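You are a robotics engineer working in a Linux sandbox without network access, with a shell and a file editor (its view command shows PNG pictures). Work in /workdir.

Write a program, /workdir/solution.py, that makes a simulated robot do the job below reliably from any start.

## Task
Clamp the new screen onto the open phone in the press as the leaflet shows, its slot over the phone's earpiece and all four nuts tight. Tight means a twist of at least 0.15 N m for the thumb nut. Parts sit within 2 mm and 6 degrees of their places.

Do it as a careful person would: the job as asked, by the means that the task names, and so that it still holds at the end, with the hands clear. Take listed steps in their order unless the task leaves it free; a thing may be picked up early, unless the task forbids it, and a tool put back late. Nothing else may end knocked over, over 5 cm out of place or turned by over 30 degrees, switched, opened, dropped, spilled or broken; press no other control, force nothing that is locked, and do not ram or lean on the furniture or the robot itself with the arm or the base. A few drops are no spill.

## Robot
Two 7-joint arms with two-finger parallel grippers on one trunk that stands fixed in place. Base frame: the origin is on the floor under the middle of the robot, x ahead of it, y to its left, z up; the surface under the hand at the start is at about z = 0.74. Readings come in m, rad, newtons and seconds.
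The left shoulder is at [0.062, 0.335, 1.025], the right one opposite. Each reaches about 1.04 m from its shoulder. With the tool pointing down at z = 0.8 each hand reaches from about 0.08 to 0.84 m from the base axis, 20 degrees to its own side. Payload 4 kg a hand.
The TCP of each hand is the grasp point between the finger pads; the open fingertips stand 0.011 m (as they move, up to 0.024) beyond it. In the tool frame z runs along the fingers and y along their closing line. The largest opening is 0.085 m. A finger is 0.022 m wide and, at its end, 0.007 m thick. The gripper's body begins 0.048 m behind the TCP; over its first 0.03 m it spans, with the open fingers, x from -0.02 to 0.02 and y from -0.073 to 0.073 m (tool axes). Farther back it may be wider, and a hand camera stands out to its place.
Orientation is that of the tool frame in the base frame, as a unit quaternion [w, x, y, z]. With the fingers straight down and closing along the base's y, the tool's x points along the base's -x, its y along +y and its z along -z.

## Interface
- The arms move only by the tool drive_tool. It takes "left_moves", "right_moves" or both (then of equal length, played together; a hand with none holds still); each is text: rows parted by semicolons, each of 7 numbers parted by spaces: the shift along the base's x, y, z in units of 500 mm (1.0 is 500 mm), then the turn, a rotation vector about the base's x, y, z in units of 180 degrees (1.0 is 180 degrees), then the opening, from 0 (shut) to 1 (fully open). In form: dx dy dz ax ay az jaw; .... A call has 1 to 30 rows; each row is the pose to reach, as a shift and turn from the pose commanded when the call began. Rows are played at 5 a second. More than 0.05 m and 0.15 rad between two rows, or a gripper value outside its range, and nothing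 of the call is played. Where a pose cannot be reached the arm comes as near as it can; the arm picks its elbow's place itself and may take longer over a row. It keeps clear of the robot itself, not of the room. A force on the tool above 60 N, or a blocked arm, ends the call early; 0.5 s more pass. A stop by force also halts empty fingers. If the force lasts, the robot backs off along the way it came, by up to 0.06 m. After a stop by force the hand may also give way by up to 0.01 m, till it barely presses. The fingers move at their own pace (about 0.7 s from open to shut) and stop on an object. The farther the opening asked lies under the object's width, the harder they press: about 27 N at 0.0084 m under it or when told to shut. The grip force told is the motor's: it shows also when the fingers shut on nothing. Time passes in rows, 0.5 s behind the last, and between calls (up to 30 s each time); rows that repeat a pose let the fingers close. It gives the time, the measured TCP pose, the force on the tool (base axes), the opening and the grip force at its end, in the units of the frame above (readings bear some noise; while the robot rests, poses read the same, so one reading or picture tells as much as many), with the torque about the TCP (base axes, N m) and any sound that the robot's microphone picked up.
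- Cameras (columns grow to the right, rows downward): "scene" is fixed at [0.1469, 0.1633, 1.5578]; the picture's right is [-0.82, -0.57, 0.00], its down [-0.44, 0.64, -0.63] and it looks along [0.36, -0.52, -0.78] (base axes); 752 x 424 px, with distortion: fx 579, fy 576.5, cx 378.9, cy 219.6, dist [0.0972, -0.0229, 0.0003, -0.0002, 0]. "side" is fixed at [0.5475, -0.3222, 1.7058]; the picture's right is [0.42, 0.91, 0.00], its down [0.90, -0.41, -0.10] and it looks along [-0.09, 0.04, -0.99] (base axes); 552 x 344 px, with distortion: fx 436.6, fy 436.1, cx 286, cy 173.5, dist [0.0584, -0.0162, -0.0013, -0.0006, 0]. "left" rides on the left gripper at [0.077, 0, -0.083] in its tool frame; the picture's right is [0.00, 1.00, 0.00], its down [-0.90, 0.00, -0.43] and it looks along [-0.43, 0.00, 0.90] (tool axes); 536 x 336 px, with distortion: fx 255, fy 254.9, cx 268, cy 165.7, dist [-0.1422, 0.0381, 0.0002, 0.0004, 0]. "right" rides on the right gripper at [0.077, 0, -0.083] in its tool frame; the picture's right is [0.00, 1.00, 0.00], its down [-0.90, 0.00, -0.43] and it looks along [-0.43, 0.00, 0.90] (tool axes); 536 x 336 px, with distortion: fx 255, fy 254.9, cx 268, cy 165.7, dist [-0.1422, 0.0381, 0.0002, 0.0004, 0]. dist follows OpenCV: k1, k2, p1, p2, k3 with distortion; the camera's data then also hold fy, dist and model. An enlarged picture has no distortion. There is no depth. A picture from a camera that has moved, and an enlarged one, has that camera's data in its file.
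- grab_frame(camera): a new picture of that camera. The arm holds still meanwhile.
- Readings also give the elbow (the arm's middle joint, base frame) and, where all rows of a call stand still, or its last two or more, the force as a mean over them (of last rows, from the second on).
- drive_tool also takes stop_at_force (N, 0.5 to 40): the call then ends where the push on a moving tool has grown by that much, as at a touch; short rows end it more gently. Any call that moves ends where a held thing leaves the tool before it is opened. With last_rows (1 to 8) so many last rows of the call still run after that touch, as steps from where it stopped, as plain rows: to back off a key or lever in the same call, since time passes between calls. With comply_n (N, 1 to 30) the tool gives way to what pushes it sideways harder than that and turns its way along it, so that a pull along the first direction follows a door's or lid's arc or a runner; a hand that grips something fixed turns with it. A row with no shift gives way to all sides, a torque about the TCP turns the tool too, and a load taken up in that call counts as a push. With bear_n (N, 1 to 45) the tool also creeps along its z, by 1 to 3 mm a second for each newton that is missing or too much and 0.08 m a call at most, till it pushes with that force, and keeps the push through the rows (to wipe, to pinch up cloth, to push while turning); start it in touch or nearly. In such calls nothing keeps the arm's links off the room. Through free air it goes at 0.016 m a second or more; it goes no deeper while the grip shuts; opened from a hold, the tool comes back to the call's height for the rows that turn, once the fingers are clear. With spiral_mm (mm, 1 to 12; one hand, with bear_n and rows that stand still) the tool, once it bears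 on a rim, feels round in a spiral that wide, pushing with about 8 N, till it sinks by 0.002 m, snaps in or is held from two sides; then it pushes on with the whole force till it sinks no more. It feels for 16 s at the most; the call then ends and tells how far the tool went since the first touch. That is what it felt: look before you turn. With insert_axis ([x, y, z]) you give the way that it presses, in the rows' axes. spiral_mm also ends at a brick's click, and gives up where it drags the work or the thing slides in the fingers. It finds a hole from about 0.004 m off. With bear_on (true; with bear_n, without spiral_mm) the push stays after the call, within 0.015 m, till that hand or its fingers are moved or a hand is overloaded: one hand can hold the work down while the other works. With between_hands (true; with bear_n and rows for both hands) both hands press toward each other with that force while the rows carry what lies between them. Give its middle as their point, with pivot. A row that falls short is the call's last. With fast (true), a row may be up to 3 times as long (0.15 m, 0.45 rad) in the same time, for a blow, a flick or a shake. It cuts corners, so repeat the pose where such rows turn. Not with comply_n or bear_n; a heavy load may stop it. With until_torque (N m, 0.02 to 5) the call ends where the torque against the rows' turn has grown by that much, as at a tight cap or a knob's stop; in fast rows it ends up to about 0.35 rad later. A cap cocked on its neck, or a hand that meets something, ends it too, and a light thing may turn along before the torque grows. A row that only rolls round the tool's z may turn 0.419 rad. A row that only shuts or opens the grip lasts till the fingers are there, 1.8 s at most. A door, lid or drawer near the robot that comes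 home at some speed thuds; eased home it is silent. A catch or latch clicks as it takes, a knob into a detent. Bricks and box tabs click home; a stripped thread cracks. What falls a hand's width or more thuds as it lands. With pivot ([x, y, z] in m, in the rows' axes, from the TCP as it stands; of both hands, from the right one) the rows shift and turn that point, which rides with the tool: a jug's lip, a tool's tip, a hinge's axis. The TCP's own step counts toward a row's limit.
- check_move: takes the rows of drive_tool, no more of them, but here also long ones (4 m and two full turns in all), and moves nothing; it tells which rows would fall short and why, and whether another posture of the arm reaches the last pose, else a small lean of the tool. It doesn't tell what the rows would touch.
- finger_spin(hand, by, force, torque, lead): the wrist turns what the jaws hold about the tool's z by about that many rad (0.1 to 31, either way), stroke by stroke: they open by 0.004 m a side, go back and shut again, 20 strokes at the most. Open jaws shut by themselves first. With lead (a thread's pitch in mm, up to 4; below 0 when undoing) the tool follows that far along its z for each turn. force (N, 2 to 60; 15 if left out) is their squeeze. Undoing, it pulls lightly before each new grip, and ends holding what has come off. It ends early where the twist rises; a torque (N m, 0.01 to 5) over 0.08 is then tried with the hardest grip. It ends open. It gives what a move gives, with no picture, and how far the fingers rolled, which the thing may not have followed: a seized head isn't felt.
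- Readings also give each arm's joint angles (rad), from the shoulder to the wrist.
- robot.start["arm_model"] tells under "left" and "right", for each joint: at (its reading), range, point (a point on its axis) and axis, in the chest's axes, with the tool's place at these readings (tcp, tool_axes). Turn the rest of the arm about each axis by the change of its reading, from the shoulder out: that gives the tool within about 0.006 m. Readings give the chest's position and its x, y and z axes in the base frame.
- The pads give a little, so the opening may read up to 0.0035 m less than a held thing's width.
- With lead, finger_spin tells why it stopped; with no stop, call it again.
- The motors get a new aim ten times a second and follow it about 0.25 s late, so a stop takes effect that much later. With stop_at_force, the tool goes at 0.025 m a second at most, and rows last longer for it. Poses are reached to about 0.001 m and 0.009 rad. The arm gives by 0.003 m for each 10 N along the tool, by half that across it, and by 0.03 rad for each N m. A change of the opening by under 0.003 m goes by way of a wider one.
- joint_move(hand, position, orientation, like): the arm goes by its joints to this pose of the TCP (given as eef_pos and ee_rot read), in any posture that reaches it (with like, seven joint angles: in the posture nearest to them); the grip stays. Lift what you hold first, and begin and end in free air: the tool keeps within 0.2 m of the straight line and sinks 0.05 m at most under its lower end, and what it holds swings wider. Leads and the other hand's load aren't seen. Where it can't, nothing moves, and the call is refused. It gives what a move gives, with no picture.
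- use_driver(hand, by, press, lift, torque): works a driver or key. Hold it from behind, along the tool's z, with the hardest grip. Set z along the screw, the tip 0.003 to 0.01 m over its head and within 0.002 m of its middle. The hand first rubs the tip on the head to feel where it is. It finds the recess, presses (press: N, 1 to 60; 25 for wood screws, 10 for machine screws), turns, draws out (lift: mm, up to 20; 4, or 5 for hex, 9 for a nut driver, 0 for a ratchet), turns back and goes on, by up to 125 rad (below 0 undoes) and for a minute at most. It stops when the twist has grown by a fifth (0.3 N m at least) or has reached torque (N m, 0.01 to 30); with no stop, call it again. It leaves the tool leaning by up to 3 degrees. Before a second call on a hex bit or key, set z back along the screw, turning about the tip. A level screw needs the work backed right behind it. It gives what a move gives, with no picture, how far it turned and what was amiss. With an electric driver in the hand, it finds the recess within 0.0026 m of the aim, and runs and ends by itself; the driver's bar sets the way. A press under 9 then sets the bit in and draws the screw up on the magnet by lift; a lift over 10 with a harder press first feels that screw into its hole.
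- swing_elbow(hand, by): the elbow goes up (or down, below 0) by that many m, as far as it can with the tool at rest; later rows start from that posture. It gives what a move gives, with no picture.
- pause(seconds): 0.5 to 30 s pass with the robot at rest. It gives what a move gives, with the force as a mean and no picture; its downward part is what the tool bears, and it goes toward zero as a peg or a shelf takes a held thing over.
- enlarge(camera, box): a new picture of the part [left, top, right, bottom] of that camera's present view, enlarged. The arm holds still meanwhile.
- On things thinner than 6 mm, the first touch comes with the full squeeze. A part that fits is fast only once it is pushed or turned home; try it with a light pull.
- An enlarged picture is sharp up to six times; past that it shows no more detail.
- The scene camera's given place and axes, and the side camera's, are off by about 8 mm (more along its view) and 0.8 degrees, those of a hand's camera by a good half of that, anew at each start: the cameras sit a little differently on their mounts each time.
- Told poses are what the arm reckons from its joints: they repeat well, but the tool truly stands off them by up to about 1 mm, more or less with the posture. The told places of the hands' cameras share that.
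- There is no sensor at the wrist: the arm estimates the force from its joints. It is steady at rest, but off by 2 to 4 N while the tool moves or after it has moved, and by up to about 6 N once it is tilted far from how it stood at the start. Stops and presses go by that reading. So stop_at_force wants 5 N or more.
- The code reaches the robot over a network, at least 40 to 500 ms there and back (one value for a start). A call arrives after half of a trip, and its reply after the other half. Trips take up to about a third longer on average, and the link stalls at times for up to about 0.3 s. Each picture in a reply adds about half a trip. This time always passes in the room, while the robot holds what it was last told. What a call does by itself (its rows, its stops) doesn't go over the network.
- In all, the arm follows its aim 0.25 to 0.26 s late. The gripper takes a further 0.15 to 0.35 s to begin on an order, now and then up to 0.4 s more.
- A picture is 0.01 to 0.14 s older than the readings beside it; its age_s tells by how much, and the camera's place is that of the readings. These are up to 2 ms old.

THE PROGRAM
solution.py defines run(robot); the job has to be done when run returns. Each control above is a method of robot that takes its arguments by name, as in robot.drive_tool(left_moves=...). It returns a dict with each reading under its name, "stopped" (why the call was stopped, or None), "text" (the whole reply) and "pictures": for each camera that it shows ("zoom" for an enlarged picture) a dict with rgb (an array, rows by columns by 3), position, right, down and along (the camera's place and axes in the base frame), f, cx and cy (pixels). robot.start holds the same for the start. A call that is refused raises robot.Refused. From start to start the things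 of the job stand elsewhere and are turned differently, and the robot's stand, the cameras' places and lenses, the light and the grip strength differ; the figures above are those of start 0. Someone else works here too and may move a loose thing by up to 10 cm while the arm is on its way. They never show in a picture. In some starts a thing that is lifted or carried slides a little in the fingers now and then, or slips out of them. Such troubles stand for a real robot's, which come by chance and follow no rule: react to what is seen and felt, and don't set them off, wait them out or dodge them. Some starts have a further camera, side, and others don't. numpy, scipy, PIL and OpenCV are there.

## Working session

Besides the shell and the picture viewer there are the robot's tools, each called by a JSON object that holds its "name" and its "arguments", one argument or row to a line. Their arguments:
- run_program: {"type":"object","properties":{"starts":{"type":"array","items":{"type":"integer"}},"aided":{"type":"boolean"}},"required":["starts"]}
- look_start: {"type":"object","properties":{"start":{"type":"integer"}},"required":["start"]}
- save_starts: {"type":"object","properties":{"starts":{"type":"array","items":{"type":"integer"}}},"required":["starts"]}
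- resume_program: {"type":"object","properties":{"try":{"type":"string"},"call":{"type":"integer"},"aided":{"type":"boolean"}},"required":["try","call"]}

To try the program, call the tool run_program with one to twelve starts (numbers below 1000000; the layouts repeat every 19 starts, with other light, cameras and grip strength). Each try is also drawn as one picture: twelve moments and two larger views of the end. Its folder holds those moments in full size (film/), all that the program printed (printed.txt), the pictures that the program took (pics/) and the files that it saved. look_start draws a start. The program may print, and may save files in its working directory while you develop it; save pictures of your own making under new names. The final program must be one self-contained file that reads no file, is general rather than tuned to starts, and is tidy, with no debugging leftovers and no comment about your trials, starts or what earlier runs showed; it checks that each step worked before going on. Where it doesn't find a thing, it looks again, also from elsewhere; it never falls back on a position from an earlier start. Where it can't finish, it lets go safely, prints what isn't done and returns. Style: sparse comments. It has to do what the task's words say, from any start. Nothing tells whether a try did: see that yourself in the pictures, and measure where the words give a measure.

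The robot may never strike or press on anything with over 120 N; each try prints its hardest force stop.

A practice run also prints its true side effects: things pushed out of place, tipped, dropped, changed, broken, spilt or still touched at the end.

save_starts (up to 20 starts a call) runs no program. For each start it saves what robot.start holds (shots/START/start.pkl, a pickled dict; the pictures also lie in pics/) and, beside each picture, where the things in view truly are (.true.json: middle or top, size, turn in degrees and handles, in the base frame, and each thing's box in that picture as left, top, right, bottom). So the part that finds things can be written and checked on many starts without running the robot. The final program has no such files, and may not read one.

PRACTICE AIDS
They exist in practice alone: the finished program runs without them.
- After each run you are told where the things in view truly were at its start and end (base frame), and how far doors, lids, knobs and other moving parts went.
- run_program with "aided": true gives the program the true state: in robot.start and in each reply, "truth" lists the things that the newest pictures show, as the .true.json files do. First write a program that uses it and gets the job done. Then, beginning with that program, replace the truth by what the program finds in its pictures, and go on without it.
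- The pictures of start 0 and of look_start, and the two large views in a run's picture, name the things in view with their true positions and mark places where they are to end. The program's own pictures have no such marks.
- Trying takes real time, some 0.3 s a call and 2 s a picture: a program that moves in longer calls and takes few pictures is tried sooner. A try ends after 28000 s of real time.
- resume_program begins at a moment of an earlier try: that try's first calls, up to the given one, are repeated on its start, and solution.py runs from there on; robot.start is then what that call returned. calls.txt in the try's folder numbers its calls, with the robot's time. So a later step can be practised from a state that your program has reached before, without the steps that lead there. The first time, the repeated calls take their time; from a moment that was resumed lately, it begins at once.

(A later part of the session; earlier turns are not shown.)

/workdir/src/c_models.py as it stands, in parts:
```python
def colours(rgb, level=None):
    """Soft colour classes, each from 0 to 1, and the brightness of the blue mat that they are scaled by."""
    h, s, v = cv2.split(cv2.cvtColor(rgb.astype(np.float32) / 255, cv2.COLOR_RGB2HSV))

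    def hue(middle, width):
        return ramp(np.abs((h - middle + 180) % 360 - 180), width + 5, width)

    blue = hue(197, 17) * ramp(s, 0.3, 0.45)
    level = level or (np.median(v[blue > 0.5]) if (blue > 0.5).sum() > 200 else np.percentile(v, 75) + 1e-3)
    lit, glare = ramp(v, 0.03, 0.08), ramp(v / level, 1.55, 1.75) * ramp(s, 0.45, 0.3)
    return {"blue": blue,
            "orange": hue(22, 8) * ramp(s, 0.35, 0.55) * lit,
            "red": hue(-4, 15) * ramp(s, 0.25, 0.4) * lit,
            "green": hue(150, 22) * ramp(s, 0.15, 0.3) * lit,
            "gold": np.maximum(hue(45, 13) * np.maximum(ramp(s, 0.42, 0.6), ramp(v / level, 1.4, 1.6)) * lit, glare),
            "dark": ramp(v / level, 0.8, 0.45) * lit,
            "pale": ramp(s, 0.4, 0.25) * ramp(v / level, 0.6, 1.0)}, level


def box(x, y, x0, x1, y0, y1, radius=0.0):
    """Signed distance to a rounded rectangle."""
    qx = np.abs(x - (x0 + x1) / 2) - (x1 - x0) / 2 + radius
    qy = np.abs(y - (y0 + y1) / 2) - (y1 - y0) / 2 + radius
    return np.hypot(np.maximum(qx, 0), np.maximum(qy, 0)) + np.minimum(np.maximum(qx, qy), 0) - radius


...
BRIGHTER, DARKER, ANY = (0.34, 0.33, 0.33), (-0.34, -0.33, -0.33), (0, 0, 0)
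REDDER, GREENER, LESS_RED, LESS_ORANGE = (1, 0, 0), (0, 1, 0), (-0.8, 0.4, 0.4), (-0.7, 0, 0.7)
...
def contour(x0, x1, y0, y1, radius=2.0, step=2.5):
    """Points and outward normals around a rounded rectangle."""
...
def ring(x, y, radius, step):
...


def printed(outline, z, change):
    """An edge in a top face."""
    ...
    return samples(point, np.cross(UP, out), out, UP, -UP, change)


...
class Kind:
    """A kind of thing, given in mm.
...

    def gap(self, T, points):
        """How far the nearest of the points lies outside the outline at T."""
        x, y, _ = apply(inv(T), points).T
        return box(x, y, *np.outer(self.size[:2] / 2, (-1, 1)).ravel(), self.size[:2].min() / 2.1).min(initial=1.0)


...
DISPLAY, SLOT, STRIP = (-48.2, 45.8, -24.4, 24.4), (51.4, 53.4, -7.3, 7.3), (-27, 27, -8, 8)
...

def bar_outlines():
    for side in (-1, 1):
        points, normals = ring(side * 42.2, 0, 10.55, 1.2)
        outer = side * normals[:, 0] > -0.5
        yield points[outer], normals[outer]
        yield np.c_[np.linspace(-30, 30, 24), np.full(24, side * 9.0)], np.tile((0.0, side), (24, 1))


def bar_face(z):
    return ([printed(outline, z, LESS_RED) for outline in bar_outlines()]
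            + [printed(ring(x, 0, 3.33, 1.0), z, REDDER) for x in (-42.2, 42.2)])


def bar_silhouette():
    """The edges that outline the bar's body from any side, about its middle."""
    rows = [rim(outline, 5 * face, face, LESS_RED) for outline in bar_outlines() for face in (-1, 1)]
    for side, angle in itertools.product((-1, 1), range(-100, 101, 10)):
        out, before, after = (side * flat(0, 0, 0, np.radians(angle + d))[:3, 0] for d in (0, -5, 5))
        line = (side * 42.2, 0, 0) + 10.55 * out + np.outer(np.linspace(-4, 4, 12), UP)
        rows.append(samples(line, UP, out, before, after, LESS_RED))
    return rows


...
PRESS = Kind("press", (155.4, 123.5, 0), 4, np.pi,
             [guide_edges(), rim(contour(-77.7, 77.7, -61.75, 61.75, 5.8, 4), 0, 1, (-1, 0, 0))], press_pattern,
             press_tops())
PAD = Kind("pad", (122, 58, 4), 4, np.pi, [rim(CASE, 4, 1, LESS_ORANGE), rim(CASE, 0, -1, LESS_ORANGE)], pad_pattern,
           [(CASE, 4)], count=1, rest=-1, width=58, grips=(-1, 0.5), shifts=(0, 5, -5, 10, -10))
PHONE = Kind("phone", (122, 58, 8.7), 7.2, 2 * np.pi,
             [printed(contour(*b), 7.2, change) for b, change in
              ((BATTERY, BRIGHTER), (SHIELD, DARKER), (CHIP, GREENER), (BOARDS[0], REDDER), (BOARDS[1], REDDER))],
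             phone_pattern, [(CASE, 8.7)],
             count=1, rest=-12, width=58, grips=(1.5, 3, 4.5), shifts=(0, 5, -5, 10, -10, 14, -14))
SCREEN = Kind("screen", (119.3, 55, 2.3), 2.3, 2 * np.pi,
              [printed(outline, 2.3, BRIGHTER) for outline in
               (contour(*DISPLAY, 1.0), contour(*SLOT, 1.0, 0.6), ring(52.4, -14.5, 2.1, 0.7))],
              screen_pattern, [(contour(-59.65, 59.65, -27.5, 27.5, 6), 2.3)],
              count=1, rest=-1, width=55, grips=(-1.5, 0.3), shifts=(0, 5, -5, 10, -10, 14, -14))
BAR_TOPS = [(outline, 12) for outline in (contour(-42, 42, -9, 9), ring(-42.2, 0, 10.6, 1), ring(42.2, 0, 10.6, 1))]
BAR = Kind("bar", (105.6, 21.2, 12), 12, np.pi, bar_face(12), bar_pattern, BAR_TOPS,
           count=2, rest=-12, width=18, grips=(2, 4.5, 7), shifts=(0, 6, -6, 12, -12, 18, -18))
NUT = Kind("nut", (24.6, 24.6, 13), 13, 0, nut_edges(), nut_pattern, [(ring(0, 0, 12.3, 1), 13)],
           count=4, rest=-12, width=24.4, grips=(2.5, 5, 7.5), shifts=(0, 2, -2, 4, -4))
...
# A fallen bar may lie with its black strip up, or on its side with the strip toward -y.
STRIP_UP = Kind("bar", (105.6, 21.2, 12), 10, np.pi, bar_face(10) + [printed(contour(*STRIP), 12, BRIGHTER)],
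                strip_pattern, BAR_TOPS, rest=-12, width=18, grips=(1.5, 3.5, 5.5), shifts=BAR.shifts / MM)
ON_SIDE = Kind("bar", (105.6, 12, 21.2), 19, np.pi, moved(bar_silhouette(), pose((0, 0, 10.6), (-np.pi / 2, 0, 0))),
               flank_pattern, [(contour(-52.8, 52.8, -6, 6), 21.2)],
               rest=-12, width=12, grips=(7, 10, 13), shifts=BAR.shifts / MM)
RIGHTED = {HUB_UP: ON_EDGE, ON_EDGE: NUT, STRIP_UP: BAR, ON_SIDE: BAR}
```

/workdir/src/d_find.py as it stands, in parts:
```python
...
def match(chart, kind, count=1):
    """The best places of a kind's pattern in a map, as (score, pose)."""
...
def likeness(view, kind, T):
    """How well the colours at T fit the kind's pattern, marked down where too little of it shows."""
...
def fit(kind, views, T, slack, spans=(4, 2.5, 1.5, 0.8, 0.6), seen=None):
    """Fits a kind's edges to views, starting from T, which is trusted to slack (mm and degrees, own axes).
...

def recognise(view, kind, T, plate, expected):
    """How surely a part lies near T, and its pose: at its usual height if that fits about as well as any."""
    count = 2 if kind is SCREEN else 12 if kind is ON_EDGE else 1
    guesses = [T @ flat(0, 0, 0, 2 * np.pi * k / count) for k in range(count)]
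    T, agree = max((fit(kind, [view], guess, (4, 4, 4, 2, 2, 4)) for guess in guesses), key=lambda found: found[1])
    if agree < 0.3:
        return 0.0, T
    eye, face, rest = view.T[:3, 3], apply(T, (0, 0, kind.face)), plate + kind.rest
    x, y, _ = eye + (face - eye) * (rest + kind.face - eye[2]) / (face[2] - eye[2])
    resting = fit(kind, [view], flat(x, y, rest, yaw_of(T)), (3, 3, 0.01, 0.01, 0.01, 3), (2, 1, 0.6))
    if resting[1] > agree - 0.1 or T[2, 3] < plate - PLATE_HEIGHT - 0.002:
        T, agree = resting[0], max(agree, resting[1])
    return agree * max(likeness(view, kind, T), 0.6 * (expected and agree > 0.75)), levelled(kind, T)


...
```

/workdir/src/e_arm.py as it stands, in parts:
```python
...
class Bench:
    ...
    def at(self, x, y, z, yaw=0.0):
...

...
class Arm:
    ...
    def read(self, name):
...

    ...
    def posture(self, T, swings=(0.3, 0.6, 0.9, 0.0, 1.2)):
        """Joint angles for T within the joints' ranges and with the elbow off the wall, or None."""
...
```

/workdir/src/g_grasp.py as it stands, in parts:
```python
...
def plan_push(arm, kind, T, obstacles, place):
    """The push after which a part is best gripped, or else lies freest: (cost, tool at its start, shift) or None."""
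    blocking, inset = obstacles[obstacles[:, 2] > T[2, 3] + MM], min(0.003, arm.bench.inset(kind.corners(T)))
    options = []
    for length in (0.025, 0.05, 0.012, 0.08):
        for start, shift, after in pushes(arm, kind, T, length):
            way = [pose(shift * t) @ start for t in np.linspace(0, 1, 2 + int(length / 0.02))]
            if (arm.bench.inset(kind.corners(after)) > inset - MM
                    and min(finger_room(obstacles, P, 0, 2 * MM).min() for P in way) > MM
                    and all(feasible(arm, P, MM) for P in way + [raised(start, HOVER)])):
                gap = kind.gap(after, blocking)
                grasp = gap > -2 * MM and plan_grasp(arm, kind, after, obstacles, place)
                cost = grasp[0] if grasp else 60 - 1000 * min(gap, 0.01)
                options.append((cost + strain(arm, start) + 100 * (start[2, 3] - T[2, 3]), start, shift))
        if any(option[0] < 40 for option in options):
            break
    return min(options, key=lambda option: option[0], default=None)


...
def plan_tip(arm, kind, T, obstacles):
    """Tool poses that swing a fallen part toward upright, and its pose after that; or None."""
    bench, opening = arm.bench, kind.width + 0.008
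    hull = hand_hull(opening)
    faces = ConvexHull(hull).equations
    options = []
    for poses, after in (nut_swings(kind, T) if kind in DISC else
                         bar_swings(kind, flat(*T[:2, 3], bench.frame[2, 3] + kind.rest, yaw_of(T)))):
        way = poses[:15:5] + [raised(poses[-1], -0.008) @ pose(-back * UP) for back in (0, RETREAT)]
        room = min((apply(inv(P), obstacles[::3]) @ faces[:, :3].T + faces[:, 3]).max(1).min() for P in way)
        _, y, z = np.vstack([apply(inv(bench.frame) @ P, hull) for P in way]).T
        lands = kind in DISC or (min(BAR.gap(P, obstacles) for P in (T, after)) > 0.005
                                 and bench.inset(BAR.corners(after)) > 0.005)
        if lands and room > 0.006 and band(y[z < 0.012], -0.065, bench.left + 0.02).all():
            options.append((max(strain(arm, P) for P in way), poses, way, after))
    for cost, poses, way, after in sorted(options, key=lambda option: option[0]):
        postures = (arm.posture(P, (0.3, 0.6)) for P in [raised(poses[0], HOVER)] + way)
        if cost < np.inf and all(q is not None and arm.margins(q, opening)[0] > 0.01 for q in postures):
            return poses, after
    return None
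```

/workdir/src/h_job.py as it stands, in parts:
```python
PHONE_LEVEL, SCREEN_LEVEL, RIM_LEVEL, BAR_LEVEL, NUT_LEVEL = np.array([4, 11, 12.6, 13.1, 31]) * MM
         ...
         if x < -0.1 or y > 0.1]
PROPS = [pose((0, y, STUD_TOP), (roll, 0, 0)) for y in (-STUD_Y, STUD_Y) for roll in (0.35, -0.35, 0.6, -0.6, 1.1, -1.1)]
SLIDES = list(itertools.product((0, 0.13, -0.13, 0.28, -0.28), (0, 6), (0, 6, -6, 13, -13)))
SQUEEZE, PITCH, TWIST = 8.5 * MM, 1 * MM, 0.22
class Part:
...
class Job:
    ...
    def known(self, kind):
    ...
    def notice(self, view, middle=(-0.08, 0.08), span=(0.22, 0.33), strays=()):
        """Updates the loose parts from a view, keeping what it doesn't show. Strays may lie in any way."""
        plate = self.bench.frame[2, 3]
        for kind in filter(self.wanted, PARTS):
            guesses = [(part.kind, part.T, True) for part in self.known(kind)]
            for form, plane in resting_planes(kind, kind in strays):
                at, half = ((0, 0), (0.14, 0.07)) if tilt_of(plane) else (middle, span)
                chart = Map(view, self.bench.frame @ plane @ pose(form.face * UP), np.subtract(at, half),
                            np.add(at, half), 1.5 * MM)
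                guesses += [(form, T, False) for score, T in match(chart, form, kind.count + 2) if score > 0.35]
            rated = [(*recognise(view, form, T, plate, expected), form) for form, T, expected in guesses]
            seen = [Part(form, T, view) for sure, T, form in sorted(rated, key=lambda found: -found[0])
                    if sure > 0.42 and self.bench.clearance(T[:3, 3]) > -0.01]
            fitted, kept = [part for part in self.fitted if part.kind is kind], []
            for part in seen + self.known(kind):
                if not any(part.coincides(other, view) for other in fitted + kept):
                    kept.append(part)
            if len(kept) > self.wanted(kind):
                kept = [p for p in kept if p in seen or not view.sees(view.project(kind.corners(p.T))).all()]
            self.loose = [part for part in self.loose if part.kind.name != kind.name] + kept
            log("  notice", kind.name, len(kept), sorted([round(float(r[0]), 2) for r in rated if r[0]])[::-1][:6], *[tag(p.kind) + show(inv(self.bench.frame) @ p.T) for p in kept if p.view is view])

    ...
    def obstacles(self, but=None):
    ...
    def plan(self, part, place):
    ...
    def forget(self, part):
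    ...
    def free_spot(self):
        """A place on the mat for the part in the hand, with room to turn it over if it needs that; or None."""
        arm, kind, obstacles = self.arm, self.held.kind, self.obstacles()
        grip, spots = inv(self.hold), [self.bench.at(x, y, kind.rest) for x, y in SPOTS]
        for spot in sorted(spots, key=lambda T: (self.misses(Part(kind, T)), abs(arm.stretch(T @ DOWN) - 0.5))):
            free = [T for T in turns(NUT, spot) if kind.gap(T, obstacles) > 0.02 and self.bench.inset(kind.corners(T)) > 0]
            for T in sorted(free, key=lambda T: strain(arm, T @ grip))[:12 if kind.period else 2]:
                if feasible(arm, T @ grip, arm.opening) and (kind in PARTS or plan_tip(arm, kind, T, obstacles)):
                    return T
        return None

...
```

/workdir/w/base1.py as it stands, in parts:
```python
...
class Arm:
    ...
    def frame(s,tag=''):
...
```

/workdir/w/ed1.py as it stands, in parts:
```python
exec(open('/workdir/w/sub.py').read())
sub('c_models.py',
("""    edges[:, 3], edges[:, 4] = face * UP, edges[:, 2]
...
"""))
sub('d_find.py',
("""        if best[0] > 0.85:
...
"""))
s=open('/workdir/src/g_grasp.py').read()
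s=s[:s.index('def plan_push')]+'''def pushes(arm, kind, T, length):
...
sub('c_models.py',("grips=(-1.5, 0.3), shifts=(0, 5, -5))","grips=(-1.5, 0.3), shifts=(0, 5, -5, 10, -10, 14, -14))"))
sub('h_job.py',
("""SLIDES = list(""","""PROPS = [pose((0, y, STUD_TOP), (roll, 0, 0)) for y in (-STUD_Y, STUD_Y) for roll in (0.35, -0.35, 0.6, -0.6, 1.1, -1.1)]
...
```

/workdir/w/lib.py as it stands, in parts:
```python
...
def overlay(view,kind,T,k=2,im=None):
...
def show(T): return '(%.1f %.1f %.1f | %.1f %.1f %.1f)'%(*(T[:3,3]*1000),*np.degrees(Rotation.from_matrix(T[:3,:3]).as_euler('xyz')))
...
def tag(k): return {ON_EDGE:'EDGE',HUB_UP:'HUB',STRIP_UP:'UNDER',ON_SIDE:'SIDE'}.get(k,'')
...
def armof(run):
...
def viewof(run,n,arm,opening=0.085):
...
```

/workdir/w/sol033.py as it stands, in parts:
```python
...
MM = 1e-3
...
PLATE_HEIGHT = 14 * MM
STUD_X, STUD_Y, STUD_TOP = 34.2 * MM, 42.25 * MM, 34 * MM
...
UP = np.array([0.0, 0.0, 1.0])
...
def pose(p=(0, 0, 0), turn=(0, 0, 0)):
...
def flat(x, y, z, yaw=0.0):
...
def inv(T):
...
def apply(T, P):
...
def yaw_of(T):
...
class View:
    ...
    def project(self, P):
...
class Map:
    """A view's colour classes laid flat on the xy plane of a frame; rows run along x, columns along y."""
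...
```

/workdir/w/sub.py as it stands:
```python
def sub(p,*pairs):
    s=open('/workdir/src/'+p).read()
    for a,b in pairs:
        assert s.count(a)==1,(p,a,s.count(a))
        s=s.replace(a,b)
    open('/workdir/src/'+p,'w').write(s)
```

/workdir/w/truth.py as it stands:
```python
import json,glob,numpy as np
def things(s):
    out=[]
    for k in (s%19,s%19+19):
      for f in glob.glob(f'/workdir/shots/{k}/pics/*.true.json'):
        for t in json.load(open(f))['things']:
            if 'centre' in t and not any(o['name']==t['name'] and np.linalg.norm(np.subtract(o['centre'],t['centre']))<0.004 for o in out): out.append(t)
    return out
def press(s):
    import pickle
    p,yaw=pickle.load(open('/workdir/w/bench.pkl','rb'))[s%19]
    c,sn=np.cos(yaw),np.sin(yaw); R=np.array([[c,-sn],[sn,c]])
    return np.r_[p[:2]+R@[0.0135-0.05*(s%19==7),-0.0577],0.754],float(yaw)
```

View /workdir/w/a.png

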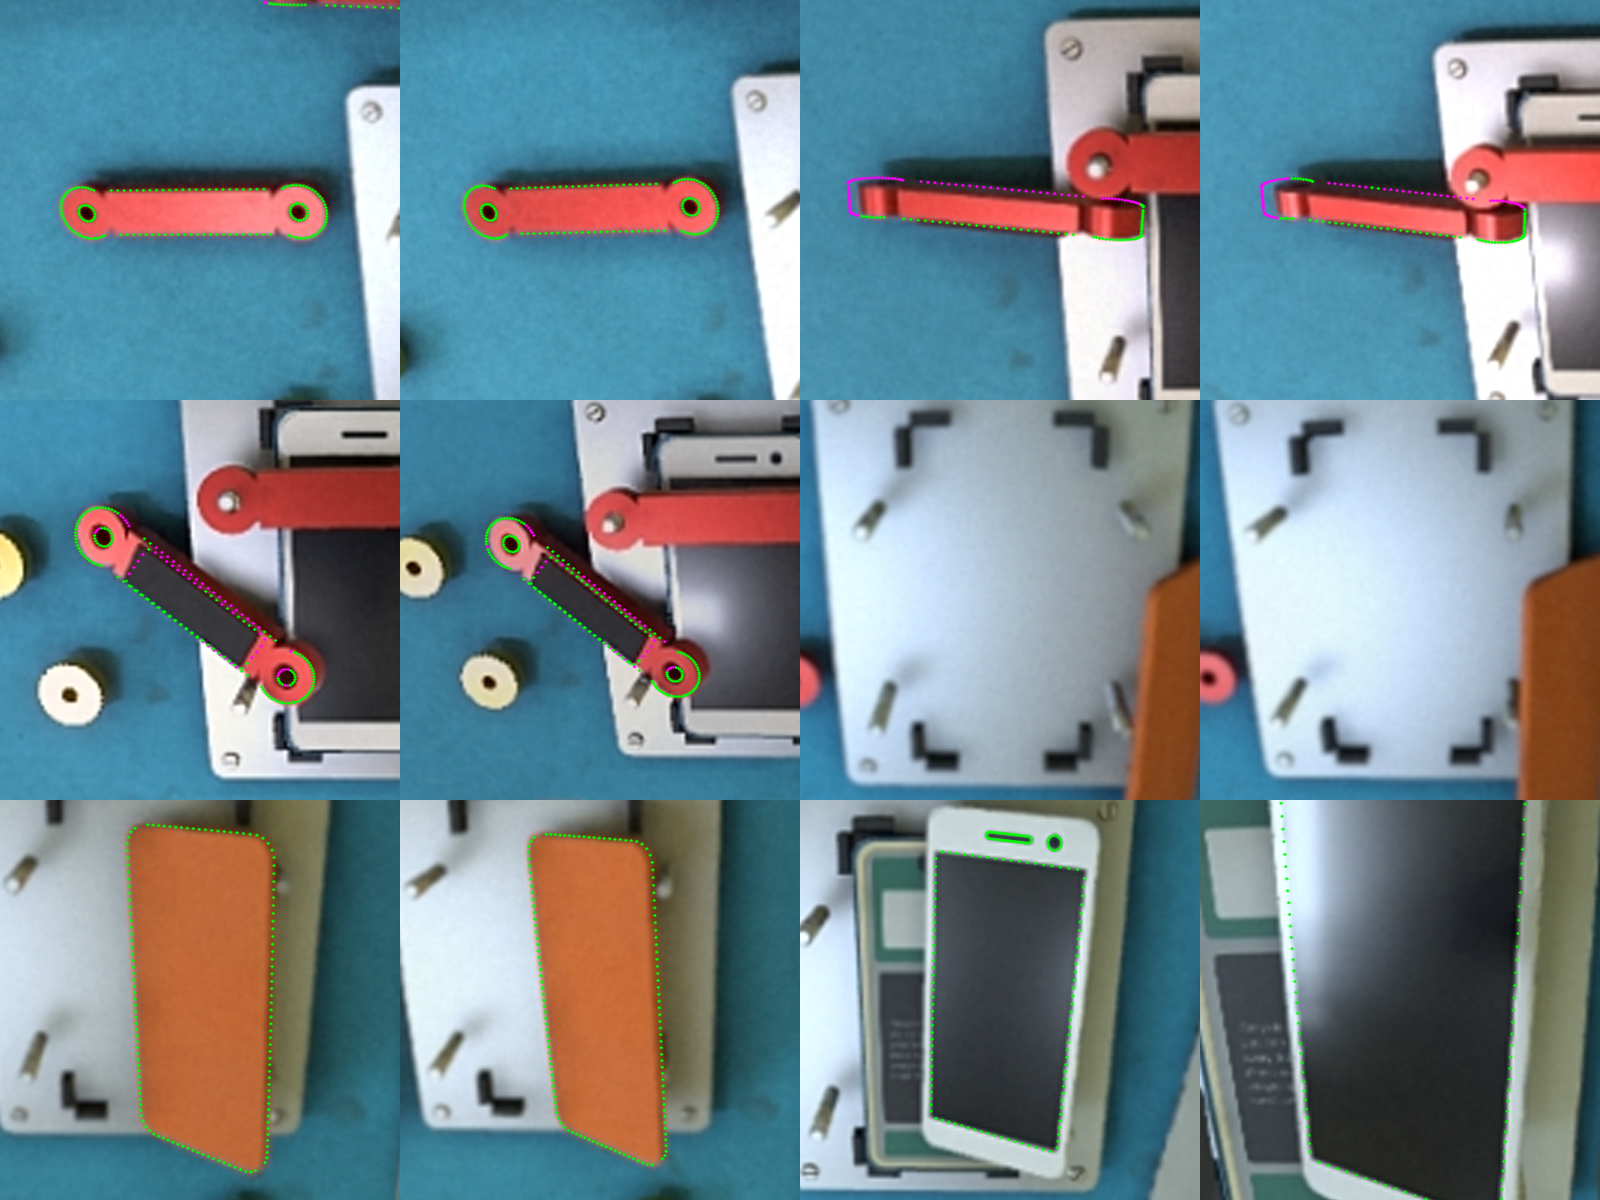

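```bash
cd /workdir && cat > w/ed2.py <<'EOF'
exec(open('/workdir/w/sub.py').read())
sub('d_find.py',
("""    if agree < 0.3:
        return 0.0, T
""","""    for pitch in (0.25, -0.25) * bool(kind.name == BAR.name and 0.3 < agree < 0.8):
        leaning = fit(kind, [view], guesses[0] @ pose(turn=(0, pitch, 0)), (4, 4, 6, 2, 6, 4))
        T, agree = max((T, agree), leaning, key=lambda found: found[1])
    if agree < 0.3:
        return 0.0, T
"""))
EOF
python3 w/ed2.py; sed -i "s/^for run,ns,kind,nfit in .*/for run,ns,kind,nfit in (('032_start134',(213,215,217,219,221,223),BAR,4),('032_start124',(354,356,358,361,364,366),BAR,4)):/" w/t19.py; python3 w/t19.py | grep -v '^   t'; grep -E "^\[47[0-9]\]" runs/032_start124/log.txt | cut -c1-150
```

```text
032_start134 213   notice bar 1 [0.72, 0.7, 0.64, 0.62, 0.59, 0.58] SIDE(16.1 78.2 2.7 | 11.0 15.5 87.4)
032_start134 215   notice bar 1 [0.65, 0.65, 0.64, 0.55, 0.54, 0.54] SIDE(22.0 74.8 8.2 | 0.7 16.4 88.4)
032_start134 217   notice bar 1 [0.81, 0.81, 0.81, 0.81, 0.75, 0.47] SIDE(14.1 81.1 -2.9 | 12.3 0.9 83.1)
032_start134 219   notice bar 2 [0.89, 0.89, 0.78, 0.59, 0.58, 0.26] SIDE(20.4 80.2 -4.4 | -5.4 2.4 86.9) SIDE(21.2 68.3 -14.4 | -3.4 -19.5 89.7)
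032_start134 221   notice bar 2 [0.92, 0.91, 0.47, 0.45, 0.45, 0.42] SIDE(20.4 82.5 -10.8 | -3.0 9.1 85.9) SIDE(17.5 66.7 10.8 | -5.5 0.2 86.9)
032_start134 223   notice bar 1 [0.74, 0.74, 0.74, 0.73, 0.72, 0.71] SIDE(15.9 86.2 -12.0 | 4.6 9.9 86.1)
032_start124 354   notice bar 1 [0.62, 0.59, 0.59, 0.5, 0.49, 0.49] UNDER(-4.6 58.8 -0.0 | -3.1 14.1 55.1)
032_start124 356   notice bar 1 [0.76, 0.74, 0.74, 0.72, 0.47, 0.47] UNDER(-9.6 64.8 -12.0 | 0.0 0.0 46.9)
032_start124 358   notice bar 1 [0.56, 0.52, 0.52, 0.52, 0.52, 0.51] UNDER(-0.1 62.2 12.6 | -3.1 7.2 55.0)
032_start124 361   notice bar 1 [0.51, 0.47, 0.47, 0.46, 0.46, 0.44] UNDER(-4.1 58.5 3.6 | -1.1 15.0 55.8)
032_start124 364   notice bar 1 [0.7, 0.7, 0.65, 0.53, 0.5, 0.5] UNDER(-4.6 58.1 2.2 | -0.6 15.9 55.8)
032_start124 366   notice bar 1 [0.72, 0.72, 0.72, 0.72, 0.46, 0.44] UNDER(-9.5 65.0 -12.0 | 0.0 0.0 47.0)
[470]   notice bar 1 [0.46, 0.38] (-2.6 60.2 6.8 | -4.4 9.7 56.2)
[470]   notice nut 4 [0.9, 0.9, 0.89, 0.89, 0.88, 0.88] (-41.1 115.0 -12.0 | -0.0 0.1 -0.0) (-158.2 78.5 -11.9 | -0.0 0.1 0.0) (10.8 137.7 -12.1 | -0.
[470]  grasp 0.4486 (0.0 -0.0 26.3 | 180.0 0.0 -0.0) 0.026
[473]  low look 0.75 (-3.4 58.1 2.2 | -5.9 14.8 55.9) 
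[476]  closed 0.0184 23.5 (0.6 0.3 26.0 | -179.8 0.1 0.2)
[477]  hold 0.75 (0.2 -0.6 27.8 | 179.5 -0.9 0.2) (-0.4 0.6 -1.8 | -0.5 1.0 -0.2)
[479]  hold 0.7115 (0.0 -0.8 28.3 | 179.2 -1.1 0.2) (-0.2 0.2 -0.5 | -0.4 0.2 0.0)
```

View /workdir/w/a.png

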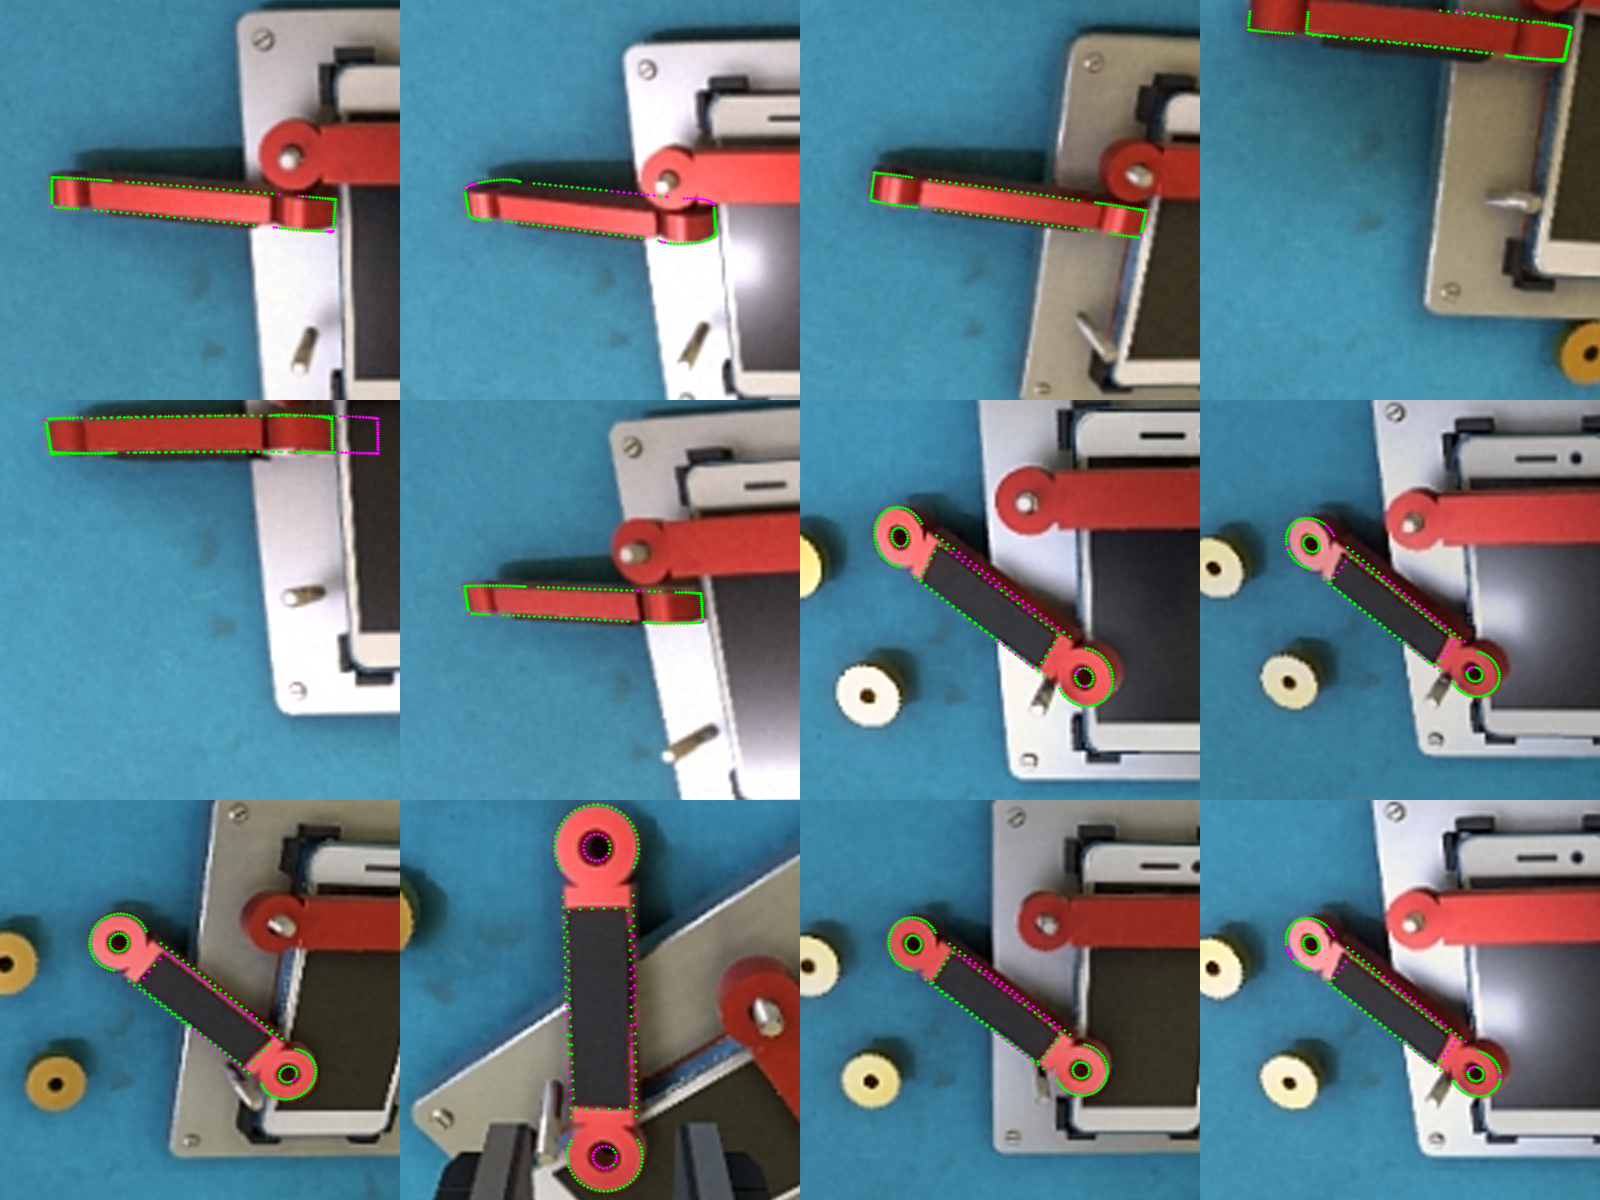

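```bash
cd /workdir && cat > w/ed3.py <<'EOF'
exec(open('/workdir/w/sub.py').read())
sub('d_find.py',
("""    for pitch in (0.25, -0.25) * bool(kind.name == BAR.name and 0.3 < agree < 0.8):
        leaning = fit(kind, [view], guesses[0] @ pose(turn=(0, pitch, 0)), (4, 4, 6, 2, 6, 4))
        T, agree = max((T, agree), leaning, key=lambda found: found[1])
""",""),
('''def recognise(view, kind, T, plate, expected):
    """How surely a part lies near T, and its pose: at its usual height if that fits about as well as any."""
''','''def at_rest(view, kind, T, plate, supports):
    """The pose on T's line of sight in which a part would lie: as usual, or a bar leaning on what is under it."""
    eye, face = view.T[:3, 3], apply(T, kind.face * UP)
    along, slopes = np.linspace(-0.045, 0.045, 19), np.linspace(-0.4, 0.4, 81)
    height, slope = plate + kind.rest, 0.0
    for _ in range(3):
        top = flat(*eye + (face - eye) * (height + kind.face - eye[2]) / (face[2] - eye[2]), yaw_of(T))
        rest = top @ pose(turn=(0, -slope, 0)) @ pose(-kind.face * UP)
        if kind.name == BAR.name:
            points = apply(rest, np.outer(along, (1, 0, 0)))
            ground = np.max([np.where(other.gaps(P, points) < 0, P[2, 3] + other.size[2], plate + kind.rest)
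                             for other, P in supports], axis=0)
            height, slope = min(zip((ground - np.outer(slopes, along)).max(1), slopes))
    return rest


def recognise(view, kind, T, plate, supports, expected):
    """How surely a part lies near T, and its pose: at rest if that fits about as well as any."""
'''),
("""    eye, face, rest = view.T[:3, 3], apply(T, (0, 0, kind.face)), plate + kind.rest
    x, y, _ = eye + (face - eye) * (rest + kind.face - eye[2]) / (face[2] - eye[2])
    resting = fit(kind, [view], flat(x, y, rest, yaw_of(T)), (3, 3, 0.01, 0.01, 0.01, 3), (2, 1, 0.6))
    if resting[1] > agree - 0.1 or T[2, 3] < plate - PLATE_HEIGHT - 0.002:
""","""    resting = fit(kind, [view], at_rest(view, kind, T, plate, supports), (3, 3, 0.01, 0.01, 0.01, 3), (2, 1, 0.6))
    if resting[1] > agree - (0.25 if kind in (STRIP_UP, ON_SIDE) else 0.1) or T[2, 3] < plate - PLATE_HEIGHT - 0.002:
"""))
sub('c_models.py',
('''    def gap(self, T, points):
        """How far the nearest of the points lies outside the outline at T."""
        x, y, _ = apply(inv(T), points).T
        return box(x, y, *np.outer(self.size[:2] / 2, (-1, 1)).ravel(), self.size[:2].min() / 2.1).min(initial=1.0)
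''','''    def gaps(self, T, points):
        """How far each point lies outside the outline at T."""
        x, y, _ = apply(inv(T), points).T
        return box(x, y, *np.outer(self.size[:2] / 2, (-1, 1)).ravel(), min(0.01, self.size[:2].min() / 2))
'''),
("""def bar_outlines():
    for side in (-1, 1):
        points, normals = ring(side * 42.2, 0, 10.55, 1.2)
        outer = side * normals[:, 0] > -0.5
        yield points[outer], normals[outer]
        yield np.c_[np.linspace(-30, 30, 24), np.full(24, side * 9.0)], np.tile((0.0, side), (24, 1))


def bar_face(z):
    return ([printed(outline, z, LESS_RED) for outline in bar_outlines()]
            + [printed(ring(x, 0, 3.33, 1.0), z, REDDER) for x in (-42.2, 42.2)])
""","""def bar_eye(side):
    points, normals = ring(side * 42.2, 0, 10.55, 1.2)
    outer = side * normals[:, 0] > -0.5
    return points[outer], normals[outer]


EYES, HOLES = [bar_eye(side) for side in (-1, 1)], [ring(x, 0, 3.33, 1.0) for x in (-42.2, 42.2)]
FLANKS = [(np.c_[np.linspace(-30, 30, 24), np.full(24, side * 9.0)], np.tile((0.0, side), (24, 1))) for side in (-1, 1)]
"""),
("for outline in bar_outlines() for face","for outline in EYES + FLANKS for face"),
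("""BAR = Kind("bar", (105.6, 21.2, 12), 12, np.pi, bar_face(12), bar_pattern, BAR_TOPS,
           count=2,""","""BAR = Kind("bar", (105.6, 21.2, 12), 12, np.pi,
           [printed(outline, 12, LESS_RED) for outline in EYES + FLANKS] + [printed(hole, 12, REDDER) for hole in HOLES],
           bar_pattern, BAR_TOPS, count=2,"""),
("""np.pi, bar_face(10) + [printed(contour(*STRIP), 12, BRIGHTER)],
""","""np.pi,
                [printed(eye, 10, LESS_RED) for eye in EYES] + [printed(contour(*STRIP), 12, REDDER)],
"""))
sub('g_grasp.py',("gap = kind.gap(after, blocking)","gap = kind.gaps(after, blocking).min(initial=1.0)"),
("min(BAR.gap(P, obstacles) for P in (T, after))","min(BAR.gaps(P, obstacles).min() for P in (T, after))"))
sub('h_job.py',("kind.gap(T, obstacles) > 0.02","kind.gaps(T, obstacles).min() > 0.018"),
("""        plate = self.bench.frame[2, 3]
        for kind in filter(self.wanted""","""        plate = self.bench.frame[2, 3]
        supports = [(PRESS, self.bench.frame)] + [(part.kind, part.T) for part in self.fitted]
        for kind in filter(self.wanted"""),
("recognise(view, form, T, plate, expected)","recognise(view, form, T, plate, supports, expected)"))
EOF
python3 w/ed3.py; python3 w/t19.py | grep -v '^   t'
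```

```text
032_start134 213   notice bar 1 [0.72, 0.59, 0.58, 0.58, 0.4, 0.37] SIDE(18.1 80.1 -3.8 | 0.3 10.3 85.5)
032_start134 215   notice bar 1 [0.65, 0.65, 0.64, 0.54, 0.49, 0.4] SIDE(18.4 79.9 -3.6 | 0.3 10.3 86.1)
032_start134 217   notice bar 1 [0.81, 0.81, 0.81, 0.81, 0.47, 0.44] SIDE(14.1 81.1 -2.9 | 12.3 0.9 83.1)
032_start134 219   notice bar 1 [0.89, 0.89, 0.59, 0.55, 0.31, 0.28] SIDE(20.4 80.2 -4.4 | -5.4 2.4 86.9)
032_start134 221   notice bar 2 [0.79, 0.48, 0.46, 0.46, 0.45, 0.43] SIDE(18.8 79.7 -3.4 | -0.2 10.3 85.6) SIDE(17.1 64.3 1.8 | -0.6 16.0 84.7)
032_start134 223   notice bar 0 [0.74, 0.74, 0.73, 0.42, 0.38, 0.36]
032_start124 354   notice bar 1 [0.6, 0.59, 0.57, 0.57, 0.57, 0.56] UNDER(-5.1 59.0 1.0 | 1.4 16.0 55.6)
032_start124 356   notice bar 1 [0.76, 0.74, 0.74, 0.72, 0.49, 0.48] UNDER(-5.7 59.8 0.6 | 1.6 16.0 54.4)
032_start124 358   notice bar 1 [0.6, 0.6, 0.56, 0.56, 0.52, 0.52] UNDER(-5.0 58.1 1.6 | 0.1 17.2 55.9)
032_start124 361   notice bar 1 [0.61, 0.61, 0.6, 0.44, 0.41, 0.4] UNDER(-4.9 57.8 1.5 | -0.0 17.2 55.8)
032_start124 364   notice bar 1 [0.67, 0.65, 0.63, 0.62, 0.62, 0.62] UNDER(-5.3 58.3 1.5 | 1.0 17.2 56.3)
032_start124 366   notice bar 1 [0.72, 0.72, 0.72, 0.72, 0.46, 0.46] UNDER(-5.5 60.2 0.6 | 1.6 16.0 54.6)
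```

```bash
cd /workdir && cat > w/t20.py <<'EOF'
exec(open('/workdir/w/lib.py').read())
run='032_start127'; arm=armof(run); b=arm.bench; ims=[]
for n in (52,54,56,58,60,62,64,66,68,70,72,74):
    v=viewof(run,n,arm); res=[]
    for y in (-STUD_Y,):
        for roll in (0.6,0.9,1.1,1.3):
            ch=Map(v,b.frame@pose((0,y,STUD_TOP),(roll,0,0))@pose(PAD.face*UP),(-0.14,-0.07),(0.14,0.07),1.5*MM)
            sc,T=match(ch,PAD)[0]; T2,a=fit(PAD,[v],T,(4,4,4,2,2,4)); T3,a3=fit(PAD,[v],T,(6,6,8,8,8,6),(8,6,4,2.5,1.5,0.8,0.6)); res.append((roll,round(sc,2),round(a,2),round(a3,2),round(likeness(v,PAD,T3),2),T3))
    r=max(res,key=lambda r:r[3]*r[4]); print(n,[x[:5] for x in res],show(inv(b.frame)@r[5]))
    im=overlay(v,PAD,r[5],3); c=v.project(r[5][:3,3])*3; c=np.clip(c,(200,200),(im.shape[1]-200,im.shape[0]-200)).astype(int); ims.append(im[c[1]-200:c[1]+200,c[0]-200:c[0]+200])
cv2.imwrite('/workdir/w/a.png',np.vstack([np.hstack(ims[i:i+4]) for i in range(0,12,4)])[::1,::1])
EOF
python3 w/t20.py 2>&1 | sed 's/np.float64//g; s/np.float32//g' | cut -c1-230
```

```text
52 [(0.6, 0.44, (0.2), (1.0), (0.48)), (0.9, 0.88, (1.0), (1.0), (0.48)), (1.1, 0.54, (0.5), (1.0), (0.48)), (1.3, 0.5, (0.33), (1.0), (0.48))] (-43.9 -61.4 9.5 | 53.7 -1.1 -0.4)
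54 [(0.6, 0.46, (0.24), (0.53), (0.47)), (0.9, 0.86, (1.0), (1.0), (0.64)), (1.1, 0.57, (0.49), (0.99), (0.64)), (1.3, 0.52, (0.48), (0.99), (0.64))] (-44.1 -61.2 9.3 | 53.8 -0.8 -0.7)
56 [(0.6, 0.34, (0.17), (0.11), (0.28)), (0.9, 0.54, (0.93), (0.91), (0.11)), (1.1, 0.38, (0.24), (0.28), (0.31)), (1.3, 0.34, (0.33), (0.3), (0.32))] (-51.4 -68.9 4.3 | 50.9 2.6 -3.3)
58 [(0.6, 0.37, (0.17), (0.26), (0.4)), (0.9, 0.52, (0.55), (0.47), (0.05)), (1.1, 0.42, (0.06), (0.06), (0.38)), (1.3, 0.37, (0.09), (0.05), (0.37))] (-38.3 -20.3 46.9 | -29.2 -2.4 177.4)
60 [(0.6, 0.43, (0.0), (0.52), (0.39)), (0.9, 0.8, (1.0), (1.0), (0.65)), (1.1, 0.65, (0.49), (0.96), (0.67)), (1.3, 0.6, (0.16), (0.49), (0.23))] (-41.3 -60.7 13.6 | 54.5 0.3 -0.8)
62 [(0.6, 0.52, (0.47), (0.5), (0.71)), (0.9, 0.89, (1.0), (1.0), (0.82)), (1.1, 0.63, (0.5), (1.0), (0.82)), (1.3, 0.55, (0.5), (1.0), (0.82))] (-43.1 -60.9 9.4 | 54.1 -0.3 -0.9)
64 [(0.6, 0.24, (0.53), (0.57), (0.09)), (0.9, 0.38, (1.0), (1.0), (0.2)), (1.1, 0.64, (0.47), (0.49), (0.4)), (1.3, 0.5, (0.25), (0.27), (0.32))] (-41.9 -59.1 15.3 | -53.8 0.0 179.2)
66 [(0.6, 0.0, 0.0, (0.0), (0.0)), (0.9, 0.17, (0.75), (0.75), (0.0)), (1.1, 0.1, 0.0, 0.0, (0.11)), (1.3, 0.08, 0.0, 0.0, (0.08))] (-140.0 -98.8 -7.2 | 33.3 0.8 0.6)
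68 [(0.6, 0.31, (0.21), (0.96), (0.09)), (0.9, 0.66, (0.96), (0.96), (0.09)), (1.1, 0.48, 0.0, (0.5), (0.02)), (1.3, 0.41, (0.73), (0.8), (0.16))] (9.4 -29.7 73.1 | 48.9 -54.3 32.2)
70 [(0.6, 0.4, (0.28), (1.0), (0.4)), (0.9, 0.81, (0.96), (0.98), (0.4)), (1.1, 0.54, (0.5), (0.25), (0.24)), (1.3, 0.48, (0.61), (0.63), (0.37))] (-43.0 -61.5 9.9 | 53.6 -0.6 -0.4)
72 [(0.6, 0.36, (0.15), (0.15), (0.33)), (0.9, 0.63, (0.72), (0.74), (0.1)), (1.1, 0.47, (0.86), (0.93), (0.21)), (1.3, 0.36, (0.26), (0.37), (0.5))] (-8.8 -42.8 37.6 | 20.2 -58.1 64.9)
74 [(0.6, 0.41, (0.17), (1.0), (0.45)), (0.9, 0.86, (1.0), (1.0), (0.45)), (1.1, 0.5, (0.5), (1.0), (0.45)), (1.3, 0.49, (0.5), (0.52), (0.14))] (-43.6 -61.3 9.8 | 53.6 -0.6 -0.5)
```

```bash
cd /workdir && python3 - <<'EOF'
exec(open('/workdir/w/sub.py').read())
sub('h_job.py',("""PROPS = [pose((0, y, STUD_TOP), (roll, 0, 0)) for y in (-STUD_Y, STUD_Y) for roll in (0.35, -0.35, 0.6, -0.6, 1.1, -1.1)]
""","""PROPS = [pose((0, y, STUD_TOP), (side * roll, 0, 0))
         for y, side, roll in itertools.product((-STUD_Y, STUD_Y), (-1, 1), (0.35, 0.62, 0.9, 1.15))]
"""))
EOF
cat > w/t21.py <<'EOF'
exec(open('/workdir/w/lib.py').read())
FIT=lambda b:[Part(PAD,b.at(0,0,0)),Part(PHONE,b.at(0,0,PHONE_LEVEL)),Part(SCREEN,b.at(0,0,SCREEN_LEVEL)),Part(BAR,b.at(STUD_X,0,BAR_LEVEL,np.pi/2))]
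for run,ns,kind,nfit in (('032_start126',(203,201),BAR,3),('032_start134',(215,213),BAR,4),('032_start124',(356,354),BAR,4),('032_start127',(54,52),PAD,0),('032_start133',(52,50),PAD,0),('032_start130',(170,),SCREEN,2),('032_start129',(71,74),PHONE,1),('032_start132',(153,155),SCREEN,2)):
    arm=armof(run); b=arm.bench; job=Job(arm,b); job.fitted=FIT(b)[:nfit]
    L=log; log=lambda *a:None
    for n in ns: job.notice(viewof(run,n,arm),strays=[kind])
    log=L
    place=(FIT(b)+[Part(BAR,b.at(-STUD_X,0,BAR_LEVEL,np.pi/2))])[nfit].T
    for p in job.known(kind):
        if p.kind is BAR: continue
        t=time.time(); g=job.plan(p,place); t1=time.time()
        print(run,tag(p.kind),show(inv(b.frame)@p.T),'grasp',g and (round(g[0],1),show(g[1]),round(g[2],4)),round(t1-t,1))
        pu=plan_push(arm,p.kind,p.T,job.obstacles(p),place); print('    push',pu and (round(pu[0],1),show(inv(b.frame)@pu[1]),b.frame[:3,:3].T@pu[2]*1000),round(time.time()-t1,1))
        if p.kind in RIGHTED and g:
            job.held,job.hold=p,inv(g[1]); job.forget(p); t=time.time(); s=job.free_spot(); print('    spot',s is not None and show(inv(b.frame)@s),round(time.time()-t,1))
            if s is not None:
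                poses,after=plan_tip(arm,p.kind,s,job.obstacles()); print('    ',*[show(inv(b.frame)@P) for P in (poses[0],poses[-1],after)]); print('    ',*[arm.posture(P) for P in poses[::5]])
EOF
python3 w/t21.py
```

```text
032_start126 SIDE (109.4 33.5 -12.0 | 0.0 0.0 86.7) grasp (np.float64(4.6), '(-1.3 0.0 35.0 | 180.0 -3.0 -0.0)', np.float64(0.02)) 0.1
    push (np.float64(6.1), '(113.3 101.2 28.4 | 180.0 0.0 86.7)', array([-14.52, -24.51,   0.  ])) 0.5
    spot (-20.0 150.0 -12.0 | 0.0 0.0 -90.0) 0.0
     (-20.0 150.0 24.9 | 180.0 0.0 90.0) (-44.7 150.0 25.5 | 138.0 0.0 90.0) (-28.0 150.0 -12.0 | 0.0 0.0 -90.0)
     [ 0.66  0.78  0.3   1.68 -0.32  0.73  1.37] [ 0.77  0.68  0.3   1.95 -0.18  0.33  1.19] [ 0.9   0.68  0.3   2.17  2.08  0.14 -1.19] [ 1.04  0.8   0.3   2.34  2.49  0.57 -1.8 ]
032_start134 SIDE (14.3 81.3 -7.5 | 9.6 10.4 86.1) grasp (np.float64(0.9), '(0.0 -0.0 31.4 | 180.0 0.0 -0.0)', np.float64(0.02)) 0.0
    push (np.float64(6.1), '(9.7 14.5 42.4 | 180.0 0.0 86.1)', array([-22.89,  48.3 ,   0.  ])) 1.2
    spot (-70.0 110.0 -12.0 | 0.0 0.0 150.0) 0.0
     (-70.0 110.0 24.9 | 180.0 0.0 -30.0) (-57.6 131.4 25.5 | 138.0 0.0 -30.0) (-66.0 116.9 -12.0 | 0.0 0.0 150.0)
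     [ 0.36  0.78  0.3   1.67 -0.31  0.74 -0.43] [ 0.45  0.88  0.3   1.44 -0.06  1.02 -0.72] [ 0.52  1.04  0.3   1.18  0.07  1.32 -0.86] [ 0.54  1.24  0.3   0.86  0.16  1.65 -0.92]
032_start124 UNDER (-4.7 58.7 1.8 | 0.2 17.2 56.2) grasp (np.float64(3.5), '(1.3 0.5 30.4 | 180.0 3.0 -0.0)', np.float64(0.025)) 0.0
    push (np.float64(66.5), '(-41.1 4.3 40.6 | 180.0 0.0 56.2)', array([47.66, 24.19,  0.  ])) 0.4
    spot (-70.0 190.0 -12.0 | 0.0 0.0 60.0) 0.0
     (-54.4 217.1 15.2 | 180.0 35.0 60.0) (-88.1 158.6 67.8 | 180.0 -75.0 60.0) (-85.0 164.0 -12.0 | 0.0 0.0 60.0)
     [ 0.73  1.22  0.3   0.85 -0.    1.64  0.5 ] [ 0.64  0.69  0.3   1.68 -0.29  0.79  0.84] [ 0.32  0.59  0.3   2.23 -1.72  0.7   2.54] [-0.03  1.17  0.3   2.34 -1.91  1.69 -2.92]
032_start127  (-44.3 -61.6 8.6 | 53.7 -0.8 -0.5) grasp None 0.0
    push (np.float64(2.2), '(-120.3 -61.0 24.9 | 180.0 0.0 -0.5)', array([ 71.83, -42.45,   0.  ])) 0.6
032_start133  (-12.4 -19.0 15.1 | -40.0 0.8 2.3) grasp None 0.0
    push (np.float64(4.6), '(-10.6 -56.2 51.0 | -180.0 0.0 -87.7)', array([-1.17, 28.98,  0.  ])) 0.5
032_start130  (10.8 -19.0 24.4 | -28.3 -1.1 -1.4) grasp None 0.0
    push (np.float64(3.9), '(9.6 -58.2 54.7 | -180.0 0.0 -91.4)', array([-12.45,  25.62,   0.  ])) 0.7
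032_start129  (-69.1 98.8 -6.1 | 0.2 -6.4 -1.3) grasp None 0.0
    push (np.float64(5.3), '(6.5 97.1 28.7 | 180.0 0.0 -1.3)', array([-25.  ,  13.65,   0.  ])) 0.4
032_start132  (25.9 -73.5 -2.3 | 10.9 0.3 -1.6) grasp (np.float64(4.0), '(-15.0 -0.2 19.1 | 180.0 -3.0 -0.0)', np.float64(0.0627)) 0.0
    push (np.float64(71.5), '(100.5 -75.5 17.6 | 180.0 0.0 -1.6)', array([-73.32, -39.83,   0.  ])) 0.6
```

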